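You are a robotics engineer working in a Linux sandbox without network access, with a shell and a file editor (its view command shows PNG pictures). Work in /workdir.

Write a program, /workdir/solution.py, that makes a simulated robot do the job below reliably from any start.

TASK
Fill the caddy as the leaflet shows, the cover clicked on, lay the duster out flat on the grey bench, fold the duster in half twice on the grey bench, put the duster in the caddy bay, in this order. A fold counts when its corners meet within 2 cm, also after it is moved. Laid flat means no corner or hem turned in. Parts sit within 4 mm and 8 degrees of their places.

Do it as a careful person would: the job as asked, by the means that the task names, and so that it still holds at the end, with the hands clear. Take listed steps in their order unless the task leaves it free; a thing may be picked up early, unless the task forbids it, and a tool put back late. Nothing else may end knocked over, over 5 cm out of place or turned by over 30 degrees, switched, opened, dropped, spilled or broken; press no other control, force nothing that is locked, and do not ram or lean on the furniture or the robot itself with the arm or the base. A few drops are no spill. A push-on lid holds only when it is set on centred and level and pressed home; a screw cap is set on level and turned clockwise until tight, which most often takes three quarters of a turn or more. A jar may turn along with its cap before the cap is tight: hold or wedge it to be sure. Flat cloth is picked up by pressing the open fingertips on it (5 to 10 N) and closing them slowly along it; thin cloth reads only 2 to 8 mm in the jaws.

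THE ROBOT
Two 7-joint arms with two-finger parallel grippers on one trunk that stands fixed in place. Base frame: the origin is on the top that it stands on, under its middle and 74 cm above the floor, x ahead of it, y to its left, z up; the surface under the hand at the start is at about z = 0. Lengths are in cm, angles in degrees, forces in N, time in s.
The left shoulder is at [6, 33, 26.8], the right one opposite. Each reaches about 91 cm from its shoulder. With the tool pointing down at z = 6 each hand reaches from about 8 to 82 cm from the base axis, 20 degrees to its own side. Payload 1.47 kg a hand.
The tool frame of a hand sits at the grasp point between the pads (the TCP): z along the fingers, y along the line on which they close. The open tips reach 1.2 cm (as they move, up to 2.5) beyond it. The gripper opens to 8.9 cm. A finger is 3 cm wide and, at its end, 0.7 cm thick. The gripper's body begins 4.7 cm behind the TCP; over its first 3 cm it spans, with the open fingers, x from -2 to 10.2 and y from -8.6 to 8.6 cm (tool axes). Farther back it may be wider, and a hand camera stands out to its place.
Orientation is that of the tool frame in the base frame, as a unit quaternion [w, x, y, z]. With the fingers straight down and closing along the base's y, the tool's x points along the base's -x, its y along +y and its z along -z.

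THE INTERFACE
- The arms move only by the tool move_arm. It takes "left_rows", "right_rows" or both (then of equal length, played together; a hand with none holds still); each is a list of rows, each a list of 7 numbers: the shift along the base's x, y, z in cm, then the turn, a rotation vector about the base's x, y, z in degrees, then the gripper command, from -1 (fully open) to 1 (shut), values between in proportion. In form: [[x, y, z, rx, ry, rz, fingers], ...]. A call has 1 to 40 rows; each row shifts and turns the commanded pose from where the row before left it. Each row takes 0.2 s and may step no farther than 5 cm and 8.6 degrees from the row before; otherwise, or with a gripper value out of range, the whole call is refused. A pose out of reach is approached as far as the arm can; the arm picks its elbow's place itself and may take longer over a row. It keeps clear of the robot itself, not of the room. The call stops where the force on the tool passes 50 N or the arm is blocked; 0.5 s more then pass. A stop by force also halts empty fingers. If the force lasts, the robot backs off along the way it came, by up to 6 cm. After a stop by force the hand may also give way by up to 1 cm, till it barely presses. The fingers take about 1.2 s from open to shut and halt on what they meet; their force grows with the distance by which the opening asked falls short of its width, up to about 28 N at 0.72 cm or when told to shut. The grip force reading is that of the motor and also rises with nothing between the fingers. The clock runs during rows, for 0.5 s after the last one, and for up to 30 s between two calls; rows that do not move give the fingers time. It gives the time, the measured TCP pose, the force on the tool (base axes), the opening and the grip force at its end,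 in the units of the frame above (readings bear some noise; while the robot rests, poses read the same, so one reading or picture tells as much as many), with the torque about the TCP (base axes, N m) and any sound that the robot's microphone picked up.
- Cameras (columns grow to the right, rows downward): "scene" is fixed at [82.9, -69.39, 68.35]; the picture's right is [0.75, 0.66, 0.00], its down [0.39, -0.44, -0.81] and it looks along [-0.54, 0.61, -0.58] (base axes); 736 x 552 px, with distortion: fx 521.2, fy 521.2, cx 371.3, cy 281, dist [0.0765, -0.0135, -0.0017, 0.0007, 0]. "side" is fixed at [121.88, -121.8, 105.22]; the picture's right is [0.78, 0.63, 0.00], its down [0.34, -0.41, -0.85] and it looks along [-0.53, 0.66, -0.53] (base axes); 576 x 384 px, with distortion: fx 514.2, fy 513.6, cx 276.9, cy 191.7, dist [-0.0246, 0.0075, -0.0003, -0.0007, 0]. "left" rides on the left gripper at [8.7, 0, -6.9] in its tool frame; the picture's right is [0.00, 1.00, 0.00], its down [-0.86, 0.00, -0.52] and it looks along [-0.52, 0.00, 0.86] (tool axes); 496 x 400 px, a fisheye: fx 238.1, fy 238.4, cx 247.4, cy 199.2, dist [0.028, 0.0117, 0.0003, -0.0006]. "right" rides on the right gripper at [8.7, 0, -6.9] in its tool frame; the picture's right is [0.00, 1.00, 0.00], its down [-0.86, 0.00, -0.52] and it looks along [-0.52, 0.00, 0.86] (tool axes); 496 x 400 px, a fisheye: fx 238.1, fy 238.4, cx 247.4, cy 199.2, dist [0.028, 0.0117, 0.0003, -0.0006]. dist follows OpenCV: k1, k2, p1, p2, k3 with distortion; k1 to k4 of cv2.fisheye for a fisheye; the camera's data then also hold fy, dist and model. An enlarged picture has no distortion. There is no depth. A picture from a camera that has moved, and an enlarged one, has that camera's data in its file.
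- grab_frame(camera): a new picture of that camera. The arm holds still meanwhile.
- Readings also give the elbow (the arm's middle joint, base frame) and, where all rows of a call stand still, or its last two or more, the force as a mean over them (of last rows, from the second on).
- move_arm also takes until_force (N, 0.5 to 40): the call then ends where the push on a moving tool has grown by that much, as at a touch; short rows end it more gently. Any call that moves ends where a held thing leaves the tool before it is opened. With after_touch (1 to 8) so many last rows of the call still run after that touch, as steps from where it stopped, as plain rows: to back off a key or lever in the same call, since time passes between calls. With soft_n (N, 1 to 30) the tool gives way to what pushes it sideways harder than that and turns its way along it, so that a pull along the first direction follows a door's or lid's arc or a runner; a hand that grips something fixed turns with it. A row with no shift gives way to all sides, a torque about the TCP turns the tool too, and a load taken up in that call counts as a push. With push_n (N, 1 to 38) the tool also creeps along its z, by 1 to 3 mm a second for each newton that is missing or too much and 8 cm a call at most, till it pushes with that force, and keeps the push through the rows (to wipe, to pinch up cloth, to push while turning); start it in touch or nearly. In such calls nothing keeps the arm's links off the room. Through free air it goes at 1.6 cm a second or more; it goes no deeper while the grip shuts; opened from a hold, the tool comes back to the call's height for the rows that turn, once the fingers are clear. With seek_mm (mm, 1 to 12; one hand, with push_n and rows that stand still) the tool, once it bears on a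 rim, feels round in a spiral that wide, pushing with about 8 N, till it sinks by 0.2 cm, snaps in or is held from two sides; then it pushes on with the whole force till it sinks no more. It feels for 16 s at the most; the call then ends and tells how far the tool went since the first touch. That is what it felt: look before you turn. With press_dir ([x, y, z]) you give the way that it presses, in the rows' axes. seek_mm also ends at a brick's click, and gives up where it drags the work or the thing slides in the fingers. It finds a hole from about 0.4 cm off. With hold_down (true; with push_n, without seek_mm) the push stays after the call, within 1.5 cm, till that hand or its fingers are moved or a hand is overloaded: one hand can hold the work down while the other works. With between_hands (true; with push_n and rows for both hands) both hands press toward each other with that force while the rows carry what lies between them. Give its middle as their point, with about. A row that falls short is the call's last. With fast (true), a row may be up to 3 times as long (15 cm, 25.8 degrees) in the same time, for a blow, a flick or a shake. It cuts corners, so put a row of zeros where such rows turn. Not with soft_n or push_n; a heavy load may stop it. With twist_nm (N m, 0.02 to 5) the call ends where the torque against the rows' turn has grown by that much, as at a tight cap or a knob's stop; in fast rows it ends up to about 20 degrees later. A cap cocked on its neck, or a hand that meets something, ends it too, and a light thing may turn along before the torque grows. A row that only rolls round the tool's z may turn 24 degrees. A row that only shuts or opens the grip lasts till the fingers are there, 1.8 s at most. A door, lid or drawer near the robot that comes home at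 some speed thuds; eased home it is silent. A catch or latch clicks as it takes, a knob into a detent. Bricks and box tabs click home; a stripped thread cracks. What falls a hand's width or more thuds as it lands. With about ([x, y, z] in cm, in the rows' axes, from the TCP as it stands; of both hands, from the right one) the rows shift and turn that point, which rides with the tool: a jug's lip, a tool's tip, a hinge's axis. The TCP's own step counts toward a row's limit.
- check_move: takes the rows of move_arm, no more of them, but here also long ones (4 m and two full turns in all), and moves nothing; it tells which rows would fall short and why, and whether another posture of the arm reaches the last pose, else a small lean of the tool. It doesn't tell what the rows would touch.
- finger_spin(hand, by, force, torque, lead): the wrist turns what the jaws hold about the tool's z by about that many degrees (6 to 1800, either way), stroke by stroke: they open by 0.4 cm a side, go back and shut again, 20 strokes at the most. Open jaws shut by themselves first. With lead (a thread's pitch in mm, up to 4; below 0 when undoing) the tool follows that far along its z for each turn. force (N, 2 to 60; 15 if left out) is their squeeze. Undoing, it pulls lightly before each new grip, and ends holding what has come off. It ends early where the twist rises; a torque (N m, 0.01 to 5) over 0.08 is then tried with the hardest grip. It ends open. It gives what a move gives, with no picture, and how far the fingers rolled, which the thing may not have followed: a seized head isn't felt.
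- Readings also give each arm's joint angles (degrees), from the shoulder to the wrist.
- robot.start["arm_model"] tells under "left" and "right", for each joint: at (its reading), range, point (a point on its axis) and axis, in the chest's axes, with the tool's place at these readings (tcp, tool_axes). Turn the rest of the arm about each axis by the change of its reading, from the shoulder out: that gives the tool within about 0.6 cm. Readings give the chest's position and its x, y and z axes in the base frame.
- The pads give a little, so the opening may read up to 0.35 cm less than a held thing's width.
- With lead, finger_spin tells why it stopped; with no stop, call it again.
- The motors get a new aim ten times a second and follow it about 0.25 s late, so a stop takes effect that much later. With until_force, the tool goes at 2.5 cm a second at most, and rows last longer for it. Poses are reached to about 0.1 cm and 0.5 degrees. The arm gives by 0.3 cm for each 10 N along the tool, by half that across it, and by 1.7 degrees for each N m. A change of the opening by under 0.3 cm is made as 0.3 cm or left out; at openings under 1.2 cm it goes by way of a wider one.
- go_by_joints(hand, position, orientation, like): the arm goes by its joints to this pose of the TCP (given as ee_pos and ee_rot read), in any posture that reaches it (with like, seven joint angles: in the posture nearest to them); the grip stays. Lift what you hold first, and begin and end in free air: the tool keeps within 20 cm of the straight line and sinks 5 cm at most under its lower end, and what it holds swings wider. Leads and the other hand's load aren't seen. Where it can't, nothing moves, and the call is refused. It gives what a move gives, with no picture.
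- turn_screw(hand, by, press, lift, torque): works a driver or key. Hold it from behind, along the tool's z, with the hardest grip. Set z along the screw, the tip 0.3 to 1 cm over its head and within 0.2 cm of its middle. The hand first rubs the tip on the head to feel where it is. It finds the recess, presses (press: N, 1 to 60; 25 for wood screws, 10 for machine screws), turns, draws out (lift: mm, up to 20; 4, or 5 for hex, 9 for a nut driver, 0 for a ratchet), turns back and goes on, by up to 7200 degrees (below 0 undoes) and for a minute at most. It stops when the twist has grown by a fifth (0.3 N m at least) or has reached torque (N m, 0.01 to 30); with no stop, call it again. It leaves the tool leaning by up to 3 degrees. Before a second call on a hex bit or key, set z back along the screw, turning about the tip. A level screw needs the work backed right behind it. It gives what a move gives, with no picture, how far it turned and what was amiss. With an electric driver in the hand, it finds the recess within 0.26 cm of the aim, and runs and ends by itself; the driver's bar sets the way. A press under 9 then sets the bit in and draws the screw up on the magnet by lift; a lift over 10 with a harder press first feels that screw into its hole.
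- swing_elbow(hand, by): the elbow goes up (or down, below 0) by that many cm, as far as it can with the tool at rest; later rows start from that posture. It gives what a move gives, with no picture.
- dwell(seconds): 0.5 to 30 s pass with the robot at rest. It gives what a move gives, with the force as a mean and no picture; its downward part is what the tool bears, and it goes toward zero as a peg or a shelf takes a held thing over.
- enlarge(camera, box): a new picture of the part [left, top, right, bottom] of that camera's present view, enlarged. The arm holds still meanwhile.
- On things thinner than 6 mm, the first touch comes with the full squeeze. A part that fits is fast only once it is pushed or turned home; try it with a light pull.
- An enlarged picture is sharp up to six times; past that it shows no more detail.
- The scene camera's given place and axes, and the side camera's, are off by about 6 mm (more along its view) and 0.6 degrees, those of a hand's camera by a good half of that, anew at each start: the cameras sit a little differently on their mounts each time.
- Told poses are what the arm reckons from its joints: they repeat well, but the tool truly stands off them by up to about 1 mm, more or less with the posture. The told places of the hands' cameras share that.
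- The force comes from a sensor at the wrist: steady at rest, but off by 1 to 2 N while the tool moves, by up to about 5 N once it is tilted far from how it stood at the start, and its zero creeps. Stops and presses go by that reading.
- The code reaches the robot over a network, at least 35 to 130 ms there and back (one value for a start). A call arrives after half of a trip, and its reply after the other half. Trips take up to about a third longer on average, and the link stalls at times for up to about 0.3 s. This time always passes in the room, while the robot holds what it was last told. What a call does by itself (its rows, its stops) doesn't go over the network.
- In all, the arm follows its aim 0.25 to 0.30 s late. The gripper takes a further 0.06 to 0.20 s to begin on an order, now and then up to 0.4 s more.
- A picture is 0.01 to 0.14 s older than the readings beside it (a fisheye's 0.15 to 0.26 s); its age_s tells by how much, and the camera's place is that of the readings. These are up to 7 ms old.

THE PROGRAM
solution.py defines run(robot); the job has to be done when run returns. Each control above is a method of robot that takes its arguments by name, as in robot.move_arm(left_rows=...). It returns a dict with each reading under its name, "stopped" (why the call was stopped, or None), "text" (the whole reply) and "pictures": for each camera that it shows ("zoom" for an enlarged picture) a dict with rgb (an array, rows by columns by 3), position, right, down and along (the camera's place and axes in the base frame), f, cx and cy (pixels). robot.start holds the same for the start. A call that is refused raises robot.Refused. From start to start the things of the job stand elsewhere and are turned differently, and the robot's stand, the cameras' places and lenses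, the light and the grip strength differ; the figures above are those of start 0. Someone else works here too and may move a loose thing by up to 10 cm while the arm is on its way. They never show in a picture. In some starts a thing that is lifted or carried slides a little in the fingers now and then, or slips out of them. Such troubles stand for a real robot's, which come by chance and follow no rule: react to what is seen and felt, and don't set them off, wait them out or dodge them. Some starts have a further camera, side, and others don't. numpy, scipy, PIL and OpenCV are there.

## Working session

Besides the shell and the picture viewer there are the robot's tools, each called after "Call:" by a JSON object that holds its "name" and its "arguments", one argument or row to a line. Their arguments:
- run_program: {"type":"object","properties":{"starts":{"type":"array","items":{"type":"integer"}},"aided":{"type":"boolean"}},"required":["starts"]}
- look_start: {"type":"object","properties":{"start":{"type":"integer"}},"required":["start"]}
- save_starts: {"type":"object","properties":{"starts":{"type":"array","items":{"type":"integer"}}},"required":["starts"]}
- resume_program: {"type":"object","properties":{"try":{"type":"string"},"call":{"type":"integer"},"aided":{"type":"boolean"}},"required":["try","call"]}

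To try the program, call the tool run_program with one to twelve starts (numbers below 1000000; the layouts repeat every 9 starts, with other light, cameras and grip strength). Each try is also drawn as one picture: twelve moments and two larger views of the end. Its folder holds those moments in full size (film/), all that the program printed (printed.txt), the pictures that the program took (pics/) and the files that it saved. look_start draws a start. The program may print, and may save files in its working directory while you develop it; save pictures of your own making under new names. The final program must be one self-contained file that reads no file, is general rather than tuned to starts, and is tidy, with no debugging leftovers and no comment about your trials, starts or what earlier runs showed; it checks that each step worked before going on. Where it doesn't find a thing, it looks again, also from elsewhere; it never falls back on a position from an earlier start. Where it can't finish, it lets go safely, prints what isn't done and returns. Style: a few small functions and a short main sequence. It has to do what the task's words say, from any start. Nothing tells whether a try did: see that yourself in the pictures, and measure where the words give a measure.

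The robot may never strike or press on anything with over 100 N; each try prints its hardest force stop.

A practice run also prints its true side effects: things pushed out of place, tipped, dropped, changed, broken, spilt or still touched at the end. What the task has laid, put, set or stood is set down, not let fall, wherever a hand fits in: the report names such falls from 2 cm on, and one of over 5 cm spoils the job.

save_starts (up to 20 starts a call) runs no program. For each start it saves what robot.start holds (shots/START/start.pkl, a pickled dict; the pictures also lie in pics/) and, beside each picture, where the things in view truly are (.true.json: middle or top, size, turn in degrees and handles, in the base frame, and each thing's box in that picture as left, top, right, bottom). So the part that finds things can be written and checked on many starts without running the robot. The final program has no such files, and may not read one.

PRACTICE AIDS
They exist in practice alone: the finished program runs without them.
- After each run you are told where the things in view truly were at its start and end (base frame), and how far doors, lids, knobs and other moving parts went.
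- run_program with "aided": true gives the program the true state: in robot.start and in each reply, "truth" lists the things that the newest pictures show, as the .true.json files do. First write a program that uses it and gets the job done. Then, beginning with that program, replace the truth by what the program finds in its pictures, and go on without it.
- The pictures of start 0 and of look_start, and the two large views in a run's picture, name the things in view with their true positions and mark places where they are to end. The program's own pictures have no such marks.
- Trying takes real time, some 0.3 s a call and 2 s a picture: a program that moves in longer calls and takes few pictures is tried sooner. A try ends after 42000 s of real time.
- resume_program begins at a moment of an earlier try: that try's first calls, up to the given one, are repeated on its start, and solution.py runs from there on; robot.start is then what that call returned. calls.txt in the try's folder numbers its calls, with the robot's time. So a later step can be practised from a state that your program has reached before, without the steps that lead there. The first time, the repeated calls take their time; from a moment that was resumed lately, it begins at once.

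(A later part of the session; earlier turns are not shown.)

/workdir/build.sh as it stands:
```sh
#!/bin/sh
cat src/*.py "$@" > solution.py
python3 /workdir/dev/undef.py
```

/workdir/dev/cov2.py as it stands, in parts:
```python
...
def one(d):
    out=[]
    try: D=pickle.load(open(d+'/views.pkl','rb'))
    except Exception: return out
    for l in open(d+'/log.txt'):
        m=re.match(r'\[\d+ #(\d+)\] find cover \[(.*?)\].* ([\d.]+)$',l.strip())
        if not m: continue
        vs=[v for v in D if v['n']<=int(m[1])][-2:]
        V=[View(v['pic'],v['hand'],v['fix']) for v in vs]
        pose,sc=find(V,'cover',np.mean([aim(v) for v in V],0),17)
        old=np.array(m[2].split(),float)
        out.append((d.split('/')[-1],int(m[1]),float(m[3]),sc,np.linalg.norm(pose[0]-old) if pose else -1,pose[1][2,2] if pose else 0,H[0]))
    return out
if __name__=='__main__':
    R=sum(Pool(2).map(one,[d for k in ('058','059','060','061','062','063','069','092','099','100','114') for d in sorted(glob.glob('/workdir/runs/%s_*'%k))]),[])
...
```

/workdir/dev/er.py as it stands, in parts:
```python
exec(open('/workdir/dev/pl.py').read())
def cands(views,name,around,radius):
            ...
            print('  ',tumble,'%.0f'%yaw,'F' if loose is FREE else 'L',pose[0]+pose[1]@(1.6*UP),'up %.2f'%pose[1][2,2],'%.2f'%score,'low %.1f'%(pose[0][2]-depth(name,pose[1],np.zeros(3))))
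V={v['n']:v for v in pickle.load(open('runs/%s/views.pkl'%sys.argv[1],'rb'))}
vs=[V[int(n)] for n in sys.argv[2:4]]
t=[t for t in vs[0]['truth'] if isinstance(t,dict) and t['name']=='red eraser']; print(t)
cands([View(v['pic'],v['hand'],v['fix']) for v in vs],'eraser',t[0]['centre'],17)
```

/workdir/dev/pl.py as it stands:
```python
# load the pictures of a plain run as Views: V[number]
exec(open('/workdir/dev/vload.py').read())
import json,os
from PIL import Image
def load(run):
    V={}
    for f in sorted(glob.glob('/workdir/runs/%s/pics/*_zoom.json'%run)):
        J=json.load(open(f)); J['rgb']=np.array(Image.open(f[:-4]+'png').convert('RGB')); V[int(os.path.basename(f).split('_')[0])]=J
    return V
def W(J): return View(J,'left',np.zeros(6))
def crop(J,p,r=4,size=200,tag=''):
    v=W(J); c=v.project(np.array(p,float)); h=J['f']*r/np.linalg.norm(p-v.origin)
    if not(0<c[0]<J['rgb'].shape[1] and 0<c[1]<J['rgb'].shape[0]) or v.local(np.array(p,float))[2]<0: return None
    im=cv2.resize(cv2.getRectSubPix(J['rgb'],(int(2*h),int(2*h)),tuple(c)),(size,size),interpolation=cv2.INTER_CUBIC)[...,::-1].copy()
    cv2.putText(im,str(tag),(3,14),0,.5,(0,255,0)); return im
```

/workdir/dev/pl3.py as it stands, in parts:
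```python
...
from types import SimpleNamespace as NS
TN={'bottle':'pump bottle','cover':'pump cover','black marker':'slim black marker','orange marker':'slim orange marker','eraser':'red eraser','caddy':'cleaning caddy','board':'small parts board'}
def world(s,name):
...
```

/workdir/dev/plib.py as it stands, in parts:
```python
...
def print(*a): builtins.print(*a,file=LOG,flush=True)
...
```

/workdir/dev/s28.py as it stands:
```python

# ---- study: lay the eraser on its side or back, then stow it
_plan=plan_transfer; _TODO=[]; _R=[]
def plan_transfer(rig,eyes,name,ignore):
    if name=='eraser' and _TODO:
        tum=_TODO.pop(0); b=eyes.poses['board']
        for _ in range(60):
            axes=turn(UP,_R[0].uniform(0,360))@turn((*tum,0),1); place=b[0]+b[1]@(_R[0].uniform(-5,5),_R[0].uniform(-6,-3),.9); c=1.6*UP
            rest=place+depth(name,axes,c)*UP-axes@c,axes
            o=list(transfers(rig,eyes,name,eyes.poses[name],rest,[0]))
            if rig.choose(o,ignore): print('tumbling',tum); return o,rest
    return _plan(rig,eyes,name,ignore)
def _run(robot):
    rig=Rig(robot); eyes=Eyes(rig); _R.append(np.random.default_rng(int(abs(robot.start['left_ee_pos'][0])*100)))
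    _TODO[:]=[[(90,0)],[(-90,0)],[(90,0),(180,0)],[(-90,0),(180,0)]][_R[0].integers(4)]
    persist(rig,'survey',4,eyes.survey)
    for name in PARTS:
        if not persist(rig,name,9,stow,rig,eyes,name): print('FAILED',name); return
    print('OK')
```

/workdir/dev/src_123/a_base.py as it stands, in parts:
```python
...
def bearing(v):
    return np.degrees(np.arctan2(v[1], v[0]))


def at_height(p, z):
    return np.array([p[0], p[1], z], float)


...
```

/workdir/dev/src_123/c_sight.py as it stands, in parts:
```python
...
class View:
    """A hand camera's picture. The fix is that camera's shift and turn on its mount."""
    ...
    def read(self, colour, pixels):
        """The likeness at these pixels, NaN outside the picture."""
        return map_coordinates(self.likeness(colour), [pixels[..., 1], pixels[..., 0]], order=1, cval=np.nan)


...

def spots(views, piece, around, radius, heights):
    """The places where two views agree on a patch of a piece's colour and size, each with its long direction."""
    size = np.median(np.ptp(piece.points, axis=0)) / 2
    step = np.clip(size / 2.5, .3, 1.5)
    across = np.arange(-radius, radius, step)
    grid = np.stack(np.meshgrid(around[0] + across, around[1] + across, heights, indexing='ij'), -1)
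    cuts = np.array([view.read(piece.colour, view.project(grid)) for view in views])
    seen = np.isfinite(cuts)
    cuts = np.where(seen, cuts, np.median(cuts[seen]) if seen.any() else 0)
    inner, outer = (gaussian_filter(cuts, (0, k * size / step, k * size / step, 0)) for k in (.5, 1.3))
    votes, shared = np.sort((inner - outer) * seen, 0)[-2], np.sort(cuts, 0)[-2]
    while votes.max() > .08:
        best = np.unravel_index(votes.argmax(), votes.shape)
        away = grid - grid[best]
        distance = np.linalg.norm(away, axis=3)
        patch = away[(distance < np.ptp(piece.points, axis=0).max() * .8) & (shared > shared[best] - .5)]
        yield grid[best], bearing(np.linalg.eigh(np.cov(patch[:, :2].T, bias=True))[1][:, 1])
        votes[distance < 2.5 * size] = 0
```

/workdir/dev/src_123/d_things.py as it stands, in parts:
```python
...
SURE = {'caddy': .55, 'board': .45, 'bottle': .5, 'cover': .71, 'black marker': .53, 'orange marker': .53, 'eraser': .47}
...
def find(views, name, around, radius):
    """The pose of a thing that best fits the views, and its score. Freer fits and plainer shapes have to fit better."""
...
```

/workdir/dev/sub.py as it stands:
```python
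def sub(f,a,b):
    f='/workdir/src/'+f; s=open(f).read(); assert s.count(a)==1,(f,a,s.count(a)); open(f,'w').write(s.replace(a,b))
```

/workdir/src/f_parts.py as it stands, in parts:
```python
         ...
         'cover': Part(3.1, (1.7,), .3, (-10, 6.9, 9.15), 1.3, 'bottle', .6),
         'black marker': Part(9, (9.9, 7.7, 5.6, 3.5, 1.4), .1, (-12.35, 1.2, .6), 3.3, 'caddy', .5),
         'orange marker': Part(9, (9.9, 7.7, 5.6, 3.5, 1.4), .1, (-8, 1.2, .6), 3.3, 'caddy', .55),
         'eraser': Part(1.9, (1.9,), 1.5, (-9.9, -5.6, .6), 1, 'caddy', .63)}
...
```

```bash
cd /workdir && cat > dev/fe.py <<'E'
# find variants on logged finds: python3 dev/fe.py 'glob,glob'
exec(open('/workdir/dev/pl.py').read())
import re,collections
from multiprocessing import Pool
TN={'bottle':'pump bottle','cover':'pump cover','black marker':'slim black marker','orange marker':'slim orange marker','eraser':'red eraser'}
MID={'bottle':5.7,'cover':1.7,'black marker':5.6,'orange marker':5.6,'eraser':1.6}
S0=spots
src=open('/workdir/src/c_sight.py').read(); src=src[src.index('def spots'):]
exec(src.replace('def spots','def S1').replace('yield grid[best],','yield grid[best] + patch.mean(0) * (1, 1, 0),'))
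def one(run):
    global spots
    V=pickle.load(open(run+'/views.pkl','rb')); idx={v['n']:k for k,v in enumerate(V)}; out=[]; cnt=collections.Counter()
    for l in open(run+'/log.txt'):
        m=re.match(r'\[\d+ #(\d+)\] find (bottle|cover|black marker|orange marker|eraser)',l)
        if not m: continue
        n,name=int(m[1]),m[2]; vs=V[idx[n]-1:idx[n]+1]
        ts=[[t for t in (v['truth'] or []) if isinstance(t,dict) and t['name']==TN[name]] for v in vs]
        if not all(ts): continue
        t=ts[1][0]; tumbled=t.get('tilt',0)>15; cnt[name,tumbled]+=1
        if cnt[name,tumbled]>(8 if tumbled else 1): continue
        views=[View(v['pic'],v['hand'],v['fix']) for v in vs]; c=np.array(t['centre']); around=c+np.random.default_rng(n).uniform(-4,4,3); r=[]
        for spots in (S0,S1):
            pose,score=find(views,name,around,17)
            if score<=SURE[name]: r.append('miss'); continue
            ok=np.linalg.norm(pose[0]+pose[1][:,2]*MID[name]-c)<1 and abs(np.degrees(np.arccos(np.clip(pose[1][2,2],-1,1)))-t.get('tilt',0))<15
            r.append('ok' if ok else 'WRONG')
        out.append((name,tumbled,*r))
    return out
if __name__=='__main__':
    runs=[r for g in sys.argv[1].split(',') for r in sorted(glob.glob('/workdir/runs/'+g))]
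    R=[x for o in Pool(2).map(one,runs,1) for x in o]
    for key in sorted({r[:2] for r in R}):
        print(key,*[dict(collections.Counter(r[k] for r in R if r[:2]==key)) for k in (2,3)])
E
time timeout 570 python3 dev/fe.py '120_*,123_*,124_*,125_*' 2>&1 | tail -14
```

```text
('black marker', False) {'ok': 36} {'ok': 36}
('black marker', True) {'miss': 14, 'ok': 23, 'WRONG': 2} {'miss': 14, 'ok': 23, 'WRONG': 2}
('bottle', False) {'ok': 36} {'ok': 36}
('bottle', True) {'ok': 15, 'miss': 5} {'ok': 14, 'miss': 6}
('cover', False) {'ok': 36} {'ok': 36}
('cover', True) {'WRONG': 2, 'miss': 9, 'ok': 5} {'WRONG': 2, 'miss': 9, 'ok': 5}
('eraser', False) {'ok': 36} {'ok': 36}
('eraser', True) {'ok': 12, 'miss': 9, 'WRONG': 4} {'ok': 14, 'miss': 9, 'WRONG': 2}
('orange marker', False) {'ok': 36} {'ok': 36}
('orange marker', True) {'ok': 8, 'WRONG': 1} {'ok': 8, 'WRONG': 1}
real	3m7.158s
user	5m54.867s
sys	0m3.363s
```

```bash
cd /workdir && cat > dev/fe2.py <<'E'
__name__='x'
exec(open('/workdir/dev/fe.py').read())
__name__='__main__'
def two(run):
    global spots
    V=pickle.load(open(run+'/views.pkl','rb')); views=[View(v['pic'],v['hand'],v['fix']) for v in V[:12]]; out=[]
    T={t['name']:t for v in V[:12][::-1] for t in v['truth'] or [] if isinstance(t,dict)}
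    for name,tn,vs,ar,rad in(('caddy','cleaning caddy',views[:4],(35,0),65),('board','small parts board',views[:4],(35,0),65),('board','small parts board',views[10:12],T['small parts board']['centre'],17)):
        for spots in(S0,S1):
            pose,score=find(vs,name,ar,rad); out+=[np.linalg.norm(pose[0][:2]-T[tn]['centre'][:2]) if pose else 99,score]
    return out
runs=[r for g in sys.argv[1].split(',') for r in sorted(glob.glob('/workdir/runs/'+g))]
R=np.array(Pool(2).map(two,runs,1)); print(R.min(0),R.mean(0),R.max(0),sep='\n')
E
time timeout 570 python3 dev/fe2.py '120_*,123_*,124_*,125_*' 2>&1 | tail
```

```text
[ 0.06  0.47  0.05  0.47  0.02  0.03  0.03  0.03 99.    0.   99.    0.  ]
[ 0.31  0.59  0.31  0.59  6.4   0.45  6.8   0.45 99.    0.   99.    0.  ]
[ 0.64  0.72  0.65  0.72 62.58  0.64 62.55  0.64 99.    0.   99.    0.  ]
real	0m26.709s
user	0m50.678s
sys	0m1.942s
```

```bash
cd /workdir && sed -i 's/V\[:12\]/V[2:14]/g' dev/fe2.py && time timeout 570 python3 dev/fe2.py '120_*,123_*,124_*,125_*' 2>&1 | tail
```

```text
[0.01 0.34 0.01 0.34 0.08 0.35 0.07 0.35 0.02 0.5  0.02 0.49]
[0.37 0.52 0.37 0.52 0.33 0.44 0.33 0.44 0.09 0.69 0.09 0.69]
[0.97 0.67 0.93 0.67 0.68 0.59 0.67 0.59 0.29 0.76 0.27 0.76]
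real	0m33.122s
user	1m3.996s
sys	0m1.506s
```

```bash
cd /workdir && python3 - <<'E'
exec(open('dev/sub.py').read())
sub('c_sight.py',"""        yield grid[best], bearing(np.linalg.eigh(np.cov(patch[:, :2].T, bias=True))[1][:, 1])
""","""        long_way = np.linalg.eigh(np.cov(patch[:, :2].T, bias=True))[1][:, 1]
        yield grid[best] + at_height(patch.mean(0), 0), bearing(long_way)
""")
E
./build.sh dev/spy.py dev/s28.py; awk '/tumbling/,0' runs/125_start48/log.txt | grep -v "chose\|None None\|fit 2" | cut -c1-170 | head -30
```

```text
[336 #154] PRINT tumbling (-90, 0)
[344 #158] fit 1 ['eraser'] [0.03 0.14 0.  ] 0.78
[346 #160] fit 1 ['eraser'] [-0.05  0.06  0.  ] 0.79
[346 #161]   move_arm {'until_force': 5} r [ 21.31 -19.88   4.75] F[-0.3  0.  -0.5] w8.59 
[359 #166]   move_arm {'until_force': 4} r [ 21.76 -20.37   4.78] F[-0.6 -0.2  0.7] w7.01 stopped in row 23 (right hand): the force on the tool change
[367 #168] PRINT Setback (eraser): the eraser needs another grip
[394 #181] find eraser [ 19.32 -17.25   2.59] yaw 37 up -0.00 0.63
[406 #186] fit 1 ['eraser'] [ 0.02 -0.02  0.  ] 0.71
[408 #188] fit 1 ['eraser'] [ 0.06 -0.09  0.  ] 0.70
[408 #189]   move_arm {'until_force': 5} r [ 21.66 -20.29   4.5 ] F[-0.4  0.1 -0.4] w8.59 
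[421 #194]   move_arm {'until_force': 4} r [ 19.02 -20.41   4.63] F[-0.6 -0.2  1.7] w7.01 stopped in row 22 (right hand): the force on the tool change
[429 #196] PRINT Setback (eraser): the eraser needs another grip
[448 #206] find eraser [ 17.15 -20.42   0.79] yaw -90 up 1.00 0.70
[457 #209] fit 1 ['eraser'] [ 0.03 -0.03  0.  ] 0.82
[458 #211] fit 1 ['eraser'] [ 0.01  0.07 -0.  ] 0.80
[458 #212]   move_arm {'until_force': 5} l [ 17.11 -19.57   5.11] F[-0.7  0.5  0.3] w5.24 
[466 #216]   move_arm {} l [47.84  7.6  13.4 ] F[0.3 0.5 0.1] w0.15 stopped in row 14 (left hand): the held thing left the tool;
[469 #216] PRINT Setback (eraser): it slipped out of the fingers
[498 #231] find eraser [40.85  3.46 -0.03] yaw -180 up 1.00 0.72
[504 #234] fit 1 ['eraser'] [0.03 0.02 0.  ] 0.79
[506 #236] fit 1 ['eraser'] [-0.01  0.08  0.  ] 0.77
[506 #237]   move_arm {'until_force': 5} l [41.74  3.48  4.19] F[ 0.   1.4 -0.2] w5.27 
[514 #242] fit 1 ['caddy'] [ 0.04  0.14 -0.  ] 0.41
[515 #244]   move_arm {'until_force': 4} l [55.72 14.42  6.21] F[ 0.3  0.4 -0.2] w3.6 stopped in row 20 (left hand): the force on the tool changed
[520 #245]   move_arm {'until_force': 6} l [55.82 14.36  5.23] F[0.  0.4 0.9] w3.6 stopped in row 5 (left hand): the force on the tool changed 
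[534 #253] PRINT OK
[534 #253] END real 491
```

Call:
{"name": "run_program", "arguments": {
  "starts": [45,47,53,56,57,62],
  "aided": true
}}

```text
start 45: the program ran to its end; ended at 586 s after 312 calls; force stops 0; side effects: none; picture: runs/126_start45/film.png
truly, at the start (base frame, cm): pump bottle middle [33.5, -36.5, 6.6], turned 111.0 degrees; slim black marker middle [29.2, -25.3, 6.9], turned 111.0 degrees; slim orange marker middle [31.2, -30.4, 6.9], turned 111.0 degrees; red eraser middle [39.7, -24.6, 2.5], turned 111.0 degrees; pump cover middle [43.2, -33.9, 2.6], turned 111.0 degrees; duster middle [27.4, 2.8, 2.0], its own corners [[36.1, 7.5, 0.3], [35.7, -2.5, 0.4], [17.6, -3.1, 0.3], [26.1, 14.9, 0.6]], 29% lying open; grey bench top [12.6, -2.0, 0.0], turned -90.0 degrees; caddy bay top [37.6, 39.0, 0.6], turned 90.0 degrees; small parts board middle [36.4, -30.1, 1.9], turned 111.0 degrees; cleaning caddy middle [37.6, 35.0, 2.0], turned 90.0 degrees
truly, at the end (base frame, cm): pump bottle middle [30.8, 25.1, 6.3], turned 126.0 degrees; slim black marker middle [36.3, 22.7, 6.2], turned 105.0 degrees; slim orange marker middle [36.3, 27.0, 6.2], turned 123.0 degrees; red eraser middle [43.2, 25.1, 2.2], turned 0.0 degrees; pump cover middle [30.8, 25.1, 10.8], turned 119.0 degrees; duster middle [27.4, 2.8, 2.0], its own corners [[36.1, 7.5, 0.3], [35.7, -2.5, 0.4], [17.6, -3.1, 0.3], [26.1, 14.9, 0.6]], 29% lying open; grey bench top [12.6, -2.0, 0.0], turned -90.0 degrees; caddy bay top [37.6, 39.0, 0.6], turned 90.0 degrees; cleaning caddy middle [37.6, 35.0, 2.0], turned 90.0 degrees; board eraser middle [68.0, 64.6, 25.9], turned 0.0 degrees
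tumbling (90, 0)
Setback (eraser): the eraser needs another grip
tumbling (180, 0)
Setback (eraser): the eraser needs another grip
Setback (eraser): it slipped out of the fingers
Setback (eraser): it slipped out of the fingers
OK

start 47: the program ran to its end; ended at 384 s after 183 calls; force stops 0; side effects: none; picture: runs/126_start47/film.png
truly, at the start (base frame, cm): pump bottle middle [6.8, -17.0, 6.6], turned 52.0 degrees; slim black marker middle [14.2, -7.5, 6.9], turned 52.0 degrees; slim orange marker middle [10.8, -11.9, 6.9], turned 52.0 degrees; red eraser middle [20.2, -16.1, 2.5], turned 52.0 degrees; pump cover middle [14.0, -23.9, 2.6], turned 52.0 degrees; duster middle [28.4, 10.9, 2.0], its own corners [[37.9, 8.1, 0.3], [30.5, 1.3, 0.4], [17.4, 13.6, 0.3], [36.1, 20.4, 0.6]], 29% lying open; grey bench top [14.6, 18.0, 0.0], turned -135.0 degrees; caddy bay top [61.2, 29.3, 0.6], turned 45.0 degrees; cleaning caddy middle [58.4, 26.5, 2.0], turned 45.0 degrees; small parts board middle [13.8, -16.1, 1.9], turned 52.0 degrees
truly, at the end (base frame, cm): pump bottle middle [46.8, 23.8, 6.3], turned 47.0 degrees; slim black marker middle [49.1, 18.2, 6.2], turned 95.0 degrees; slim orange marker middle [52.2, 21.2, 6.2], turned 51.0 degrees; red eraser middle [55.5, 14.8, 2.2], turned -45.0 degrees; pump cover middle [46.8, 23.8, 10.8], turned 60.0 degrees; duster middle [28.4, 10.9, 2.0], its own corners [[37.9, 8.1, 0.3], [30.5, 1.3, 0.4], [17.4, 13.6, 0.3], [36.1, 20.4, 0.6]], 29% lying open; grey bench top [14.6, 18.0, 0.0], turned -135.0 degrees; caddy bay top [61.5, 28.8, 0.6], turned 45.0 degrees; cleaning caddy middle [58.7, 26.0, 2.0], turned 45.0 degrees
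tumbling (90, 0)
Setback (eraser): the eraser needs another grip
OK

start 53: the program ran to its end; ended at 612 s after 295 calls; force stops 0; side effects: none; picture: runs/126_start53/film.png
truly, at the start (base frame, cm): pump bottle middle [30.0, -21.3, 6.6], turned 84.0 degrees; slim black marker middle [31.3, -9.4, 6.9], turned 84.0 degrees; slim orange marker middle [30.7, -14.8, 6.9], turned 84.0 degrees; red eraser middle [40.9, -13.4, 2.5], turned 84.0 degrees; pump cover middle [39.8, -23.4, 2.6], turned 84.0 degrees; duster middle [27.4, 12.8, 2.0], its own corners [[36.1, 17.5, 0.3], [35.7, 7.5, 0.4], [17.6, 6.9, 0.3], [26.1, 24.9, 0.6]], 29% lying open; grey bench top [12.6, 8.0, 0.0], turned -90.0 degrees; caddy bay top [37.6, 49.0, 0.6], turned 90.0 degrees; small parts board middle [35.5, -16.9, 1.9], turned 84.0 degrees; cleaning caddy middle [37.6, 45.0, 2.0], turned 90.0 degrees
truly, at the end (base frame, cm): pump bottle middle [31.0, 34.8, 6.3], turned 69.0 degrees; slim black marker middle [36.7, 32.5, 6.2], turned 17.0 degrees; slim orange marker middle [36.7, 36.8, 6.2], turned 83.0 degrees; red eraser middle [43.5, 34.8, 2.2], turned 0.0 degrees; pump cover middle [31.0, 34.8, 10.8], turned 73.0 degrees; duster middle [27.4, 12.8, 2.0], its own corners [[36.1, 17.5, 0.3], [35.7, 7.5, 0.4], [17.6, 6.9, 0.3], [26.1, 24.9, 0.6]], 29% lying open; grey bench top [12.6, 8.0, 0.0], turned -90.0 degrees; caddy bay top [37.8, 48.8, 0.6], turned 90.0 degrees; cleaning caddy middle [37.8, 44.8, 2.0], turned 90.0 degrees; board eraser middle [68.0, 74.6, 25.9], turned 0.0 degrees
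tumbling (90, 0)
Setback (eraser): the eraser needs another grip
tumbling (180, 0)
Setback (eraser): the eraser needs another grip
Setback (eraser): the eraser needs another grip
OK

start 56: the program ran to its end; ended at 654 s after 315 calls; force stops 0; side effects: none; picture: runs/126_start56/film.png
truly, at the start (base frame, cm): pump bottle middle [6.8, -17.0, 6.6], turned 52.0 degrees; slim black marker middle [14.2, -7.5, 6.9], turned 52.0 degrees; slim orange marker middle [10.8, -11.9, 6.9], turned 52.0 degrees; red eraser middle [20.2, -16.1, 2.5], turned 52.0 degrees; pump cover middle [14.0, -23.9, 2.6], turned 52.0 degrees; duster middle [28.4, 10.9, 2.0], its own corners [[37.9, 8.1, 0.3], [30.5, 1.3, 0.4], [17.4, 13.6, 0.3], [36.1, 20.4, 0.6]], 29% lying open; grey bench top [14.6, 18.0, 0.0], turned -135.0 degrees; caddy bay top [61.2, 29.3, 0.6], turned 45.0 degrees; cleaning caddy middle [58.4, 26.5, 2.0], turned 45.0 degrees; small parts board middle [13.8, -16.1, 1.9], turned 52.0 degrees
truly, at the end (base frame, cm): pump bottle middle [47.1, 23.9, 6.3], turned 56.0 degrees; slim black marker middle [49.5, 18.3, 6.2], turned 63.0 degrees; slim orange marker middle [52.5, 21.4, 6.2], turned 52.0 degrees; red eraser middle [56.0, 15.2, 2.2], turned 135.0 degrees; pump cover middle [47.1, 23.9, 10.8], turned 42.0 degrees; duster middle [28.6, 10.8, 2.0], its own corners [[38.8, 5.2, 0.4], [30.4, 1.1, 0.3], [17.4, 13.6, 0.3], [36.1, 20.4, 0.6]], 30% lying open; grey bench top [14.6, 18.0, 0.0], turned -135.0 degrees; caddy bay top [61.8, 29.1, 0.6], turned 45.0 degrees; cleaning caddy middle [59.0, 26.3, 2.0], turned 45.0 degrees; board eraser middle [100.8, 25.9, 25.9], turned -45.0 degrees
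tumbling (90, 0)
Setback (eraser): the eraser needs another grip
Setback (eraser): it slipped out of the fingers
Setback (eraser): the eraser needs another grip
Setback (eraser): the eraser needs another grip
Setback (eraser): the eraser needs another grip
Setback (eraser): the eraser needs another grip
OK

start 57: the program ran to its end; ended at 487 s after 231 calls; force stops 0; side effects: none; picture: runs/126_start57/film.png
truly, at the start (base frame, cm): pump bottle middle [8.9, -11.6, 6.6], turned 19.0 degrees; slim black marker middle [20.2, -7.6, 6.9], turned 19.0 degrees; slim orange marker middle [15.0, -9.4, 6.9], turned 19.0 degrees; red eraser middle [20.7, -18.1, 2.5], turned 19.0 degrees; pump cover middle [11.2, -21.4, 2.6], turned 19.0 degrees; duster middle [28.4, 10.9, 2.0], its own corners [[37.9, 8.1, 0.3], [30.5, 1.3, 0.4], [17.4, 13.6, 0.3], [36.1, 20.4, 0.6]], 29% lying open; grey bench top [14.6, 18.0, 0.0], turned -135.0 degrees; caddy bay top [61.2, 29.3, 0.6], turned 45.0 degrees; cleaning caddy middle [58.4, 26.5, 2.0], turned 45.0 degrees; small parts board middle [15.2, -14.7, 1.9], turned 19.0 degrees
truly, at the end (base frame, cm): pump bottle middle [46.8, 24.0, 6.3], turned 32.0 degrees; slim black marker middle [49.1, 18.4, 6.2], turned -47.0 degrees; slim orange marker middle [52.2, 21.3, 6.2], turned 13.0 degrees; red eraser middle [55.5, 15.0, 2.2], turned -45.0 degrees; pump cover middle [46.8, 24.0, 10.8], turned 6.0 degrees; duster middle [28.4, 10.9, 2.0], its own corners [[37.9, 8.1, 0.3], [30.5, 1.3, 0.4], [17.4, 13.6, 0.3], [36.1, 20.4, 0.6]], 29% lying open; grey bench top [14.6, 18.0, 0.0], turned -135.0 degrees; caddy bay top [61.6, 28.9, 0.6], turned 44.0 degrees; cleaning caddy middle [58.8, 26.1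, 2.0], turned 44.0 degrees; board eraser middle [100.8, 25.9, 25.9], turned -45.0 degrees
tumbling (-90, 0)
Setback (eraser): the eraser needs another grip
Setback (eraser): the eraser needs another grip
OK

start 62: the program ran to its end; ended at 441 s after 218 calls; force stops 0; side effects: none; picture: runs/126_start62/film.png
truly, at the start (base frame, cm): pump bottle middle [30.0, -21.3, 6.6], turned 84.0 degrees; slim black marker middle [31.3, -9.4, 6.9], turned 84.0 degrees; slim orange marker middle [30.7, -14.8, 6.9], turned 84.0 degrees; red eraser middle [40.9, -13.5, 2.5], turned 84.0 degrees; pump cover middle [39.8, -23.4, 2.6], turned 84.0 degrees; duster middle [27.4, 12.8, 2.0], its own corners [[36.1, 17.5, 0.3], [35.7, 7.5, 0.4], [17.7, 6.9, 0.3], [26.1, 24.9, 0.6]], 29% lying open; grey bench top [12.6, 8.0, 0.0], turned -90.0 degrees; caddy bay top [37.6, 49.0, 0.6], turned 90.0 degrees; small parts board middle [35.5, -16.9, 1.9], turned 84.0 degrees; cleaning caddy middle [37.6, 45.0, 2.0], turned 90.0 degrees
truly, at the end (base frame, cm): pump bottle middle [30.4, 34.9, 6.3], turned 66.0 degrees; slim black marker middle [35.9, 32.4, 6.2], turned 11.0 degrees; slim orange marker middle [36.1, 36.7, 6.2], turned 108.0 degrees; red eraser middle [42.7, 34.5, 2.2], turned -1.0 degrees; pump cover middle [30.4, 34.9, 10.8], turned 70.0 degrees; duster middle [27.4, 12.8, 2.0], its own corners [[36.1, 17.5, 0.3], [35.7, 7.5, 0.4], [17.7, 6.9, 0.3], [26.1, 24.9, 0.6]], 29% lying open; grey bench top [12.6, 8.0, 0.0], turned -90.0 degrees; caddy bay top [37.5, 48.7, 0.6], turned 89.0 degrees; cleaning caddy middle [37.4, 44.7, 2.0], turned 89.0 degrees
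tumbling (-90, 0)
Setback (eraser): the eraser needs another grip
OK
```

```bash
cd /workdir && ./build.sh && cp -r src dev/src_126 && cat src/g_duster.py
```

```text
# ---------------------------------------------------------------- seeing the duster

SIDE = 29.6
PITCH = .25
# A quadrangle's corners are counted one way round or the other, so that the duster's loose corners come first.
ORDERS = [0, 1, 2, 3], [1, 0, 3, 2]
# The distances that the flat duster should keep from things, and the cost of each cm less.
BERTHS = [('board', 1, 3), ('caddy', .5, 3), ('caddy', 1.5, .7), ('caddy', 3, .3), ('caddy', 6, .1),
          ('bases', 16, .4), ('mast', 12, .2)]


def evenly(points):
    """Points PITCH cm apart round a closed line."""
    points = np.vstack([points, points[:1]])
    marks = np.r_[0, np.cumsum(np.linalg.norm(np.diff(points, axis=0), axis=1))]
    return np.stack([np.interp(np.arange(0, marks[-1], PITCH), marks, values) for values in points.T], 1)


def trace(views, around, radius, level):
    """The outline, seen from above, of the largest yellow patch that the views agree on at a level."""
    across = np.arange(-radius, radius, radius / 250)
    grid = np.stack(np.meshgrid(around[0] + across, around[1] + across, [level]), -1)[:, :, 0]
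    cuts = []
    for view in views:
        ray = view.local(grid)
        above_fingers = ray[..., 1] < .16 * ray[..., 2]
        cuts.append(np.where(above_fingers, view.read('yellow', view.project(grid)), np.nan))
    mask = (np.fmin.reduce(cuts) > .5) & (np.isfinite(cuts).sum(0) > 1)
    lines = cv2.findContours(mask.astype(np.uint8), cv2.RETR_EXTERNAL, cv2.CHAIN_APPROX_NONE)[0]
    line = max(lines, key=cv2.contourArea, default=[])
    if len(line) * radius / 250 < SIDE:
        return None
    return evenly(gaussian_filter(grid[line[::-1, 0, 1], line[::-1, 0, 0]] * (1, 1, 0), (1, 0), mode='wrap'))


def middle(outline):
    return (outline.min(0) + outline.max(0)) / 2


def see_duster(eyes, level):
    """The duster's outline, counter-clockwise, and the views. It is looked for where it was last, then all over."""
    for place in [eyes.duster, eyes.duster, (30, 0, 0), (35, 30, 0), (30, -30, 0)]:
        for _ in range(3):
            views = eyes.look(np.array(place), 52, 3, distance=48)
            outline = trace(views, place, 30, level)
            if outline is None:
                break
            seen_whole = np.linalg.norm(outline - place, axis=1).max() < 25
            place = eyes.duster = middle(outline)
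            if seen_whole:
                return outline, views
    raise Setback('the duster is not to be found')


def box_of(outline, along):
    """The corners of the quadrangle that an outline follows, and how far it strays from it.

    They run counter-clockwise; the side from the first to the second is the one that faces along the direction.
    """
    corners = np.c_[cv2.boxPoints(cv2.minAreaRect(outline[:, :2].astype(np.float32))), np.zeros(4)]
    corners = np.roll(corners, -np.argmax(unit(corners + np.roll(corners, -1, 0) - 2 * corners.mean(0)) @ along), 0)
    for band in (2, 1):
        sides = []
        for start, end in zip(corners, np.roll(corners, -1, 0)):
            way = unit(end - start)
            share, off = (outline - start) @ way / np.linalg.norm(end - start), (outline - start) @ np.cross(way, UP)
            near = outline[(np.abs(share - .5) < .45) & (np.abs(off) < band), :2]
            if len(near) < 10:
                return corners, np.inf
            dx, dy, x, y = cv2.fitLine(near, cv2.DIST_HUBER, .2, .01, .01)[:, 0]
            sides.append(np.cross((x, y, 1), (x + dx, y + dy, 1)))
        corners = np.cross(np.roll(sides, 1, 0), sides)
        corners = corners / corners[:, 2:] * (1, 1, 0)
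    apart = np.linalg.norm(evenly(corners)[:, None] - outline, axis=2)
    return corners, max(apart.min(0).max(), apart.min(1).max())


def normal(corners):
    """Up if the corners run counter-clockwise, else down."""
    return unit(np.cross(corners[1] - corners[0], corners[2] - corners[1]))


def facing(corners):
    """The direction that the first side faces."""
    return np.cross(unit(corners[1] - corners[0]), normal(corners))


def creasing(views, corners):
    """How strongly dark lines, as of a hem that is turned back, show on top of the twice folded duster."""
    shares = np.linspace(0, 1, 150)[:, None]
    grid = np.linspace(corners[0] + shares * (corners[1] - corners[0]), corners[3] + shares * (corners[2] - corners[3]), 150)
    strengths = []
    for view in views:
        shade = view.read('light', view.project(grid + 2.5 * UP))
        strengths.append(np.percentile((gaussian_filter(shade, 3.5) - gaussian_filter(shade, 1))[25:-25, 25:-25], 99.5))
    return np.nanmedian(strengths)


def ledge(eyes, corners, level):
    """Looks how far the top layer stops short of the last side, next to the first corner."""
    along, outward = unit(corners[3] - corners[0]), unit(corners[0] - corners[1])
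    place = corners[0] + 2.5 * along + level * UP
    view = eyes.peer(place, UP + outward / 7)
    pixels = view.project(place + np.arange(-1.2, 1.2, .03)[:, None, None] * along + np.arange(-3.3, 2, .03)[:, None] * outward)
    yellow = view.read('yellow', pixels)
    slope = np.abs(gaussian_filter(view.read('light', pixels), (6, 1), order=(0, 1)))
    past_hem = np.cumsum(slope > 4.5 * np.median(slope), 1) > 0
    return .03 * np.median((past_hem * yellow).sum(1))


def tips_of(outline):
    """The outline's pointed places: how like a corner each is, where it is, and the ways that its edges run."""
    def edges_at(length):
        return [unit(np.roll(outline, k * int(length / PITCH), 0) - outline) for k in (-1, 1)]

    def angles(length):
        ahead, behind = edges_at(length)
        return np.degrees(np.arctan2(np.cross(ahead, behind)[:, 2], (ahead * behind).sum(1))) % 360

    sharp, wide, ways = angles(1), angles(3), edges_at(4.5)
    blend = (sharp + wide) / 2
    for k in np.nonzero((blend == minimum_filter1d(blend, int(5 / PITCH), mode='wrap')) & (blend < 145))[0]:
        yield -(abs(sharp[k] - 95) + abs(wide[k] - 90)) / 40, outline[k], [way[k] for way in ways]


def lanes(eyes):
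    """The best free squares between the things on the bench: cost, middle and direction away from the robot."""
    rims, found = {}, []
    for name, piece in (('caddy', SHAPES['caddy'][0]), ('board', SHAPES['board'][1])):
        p, axes = eyes.poses[name]
        rims[name] = evenly(p + piece.points[[0, 2, 6, 4]] @ axes.T)[::4] * (1, 1, 0)
    for name, feet in (('bases', [(*arm.shoulder[:2], 7) for arm in eyes.rig.arms.values()]), ('mast', MAST)):
        rims[name] = np.array([(x, y, 0) + r * heading(a) for x, y, r, *_ in feet for a in range(0, 360, 30)])
    bench = ConvexHull(np.vstack(list(rims.values()))[:, :2]).equations
    middles = np.array(list(product(range(15, 60), range(-30, 31), [0.])))
    for yaw in bearing(eyes.poses['caddy'][1][:, 0]) + np.arange(0, 360, 7.5):
        if heading(yaw)[0] < .45:
            continue
        axes = turn(UP, yaw)
        room = {name: np.abs((rim - middles[:, None]) @ axes).max(2).min(1) - SIDE / 2 for name, rim in rims.items()}
        over = (middles[:, :2] @ bench[:, :2].T + bench[:, 2] + np.abs(bench[:, :2] @ axes[:2]).sum(1) * SIDE / 2).max(1)
        cost = np.maximum(over - 3, 0) + sum(weight * np.maximum(wish - room[name], 0) for name, wish, weight in BERTHS)
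        found.append((cost.min(), middles[cost.argmin()], heading(yaw)))
    return sorted(found, key=lambda lane: lane[0])[:8]
```

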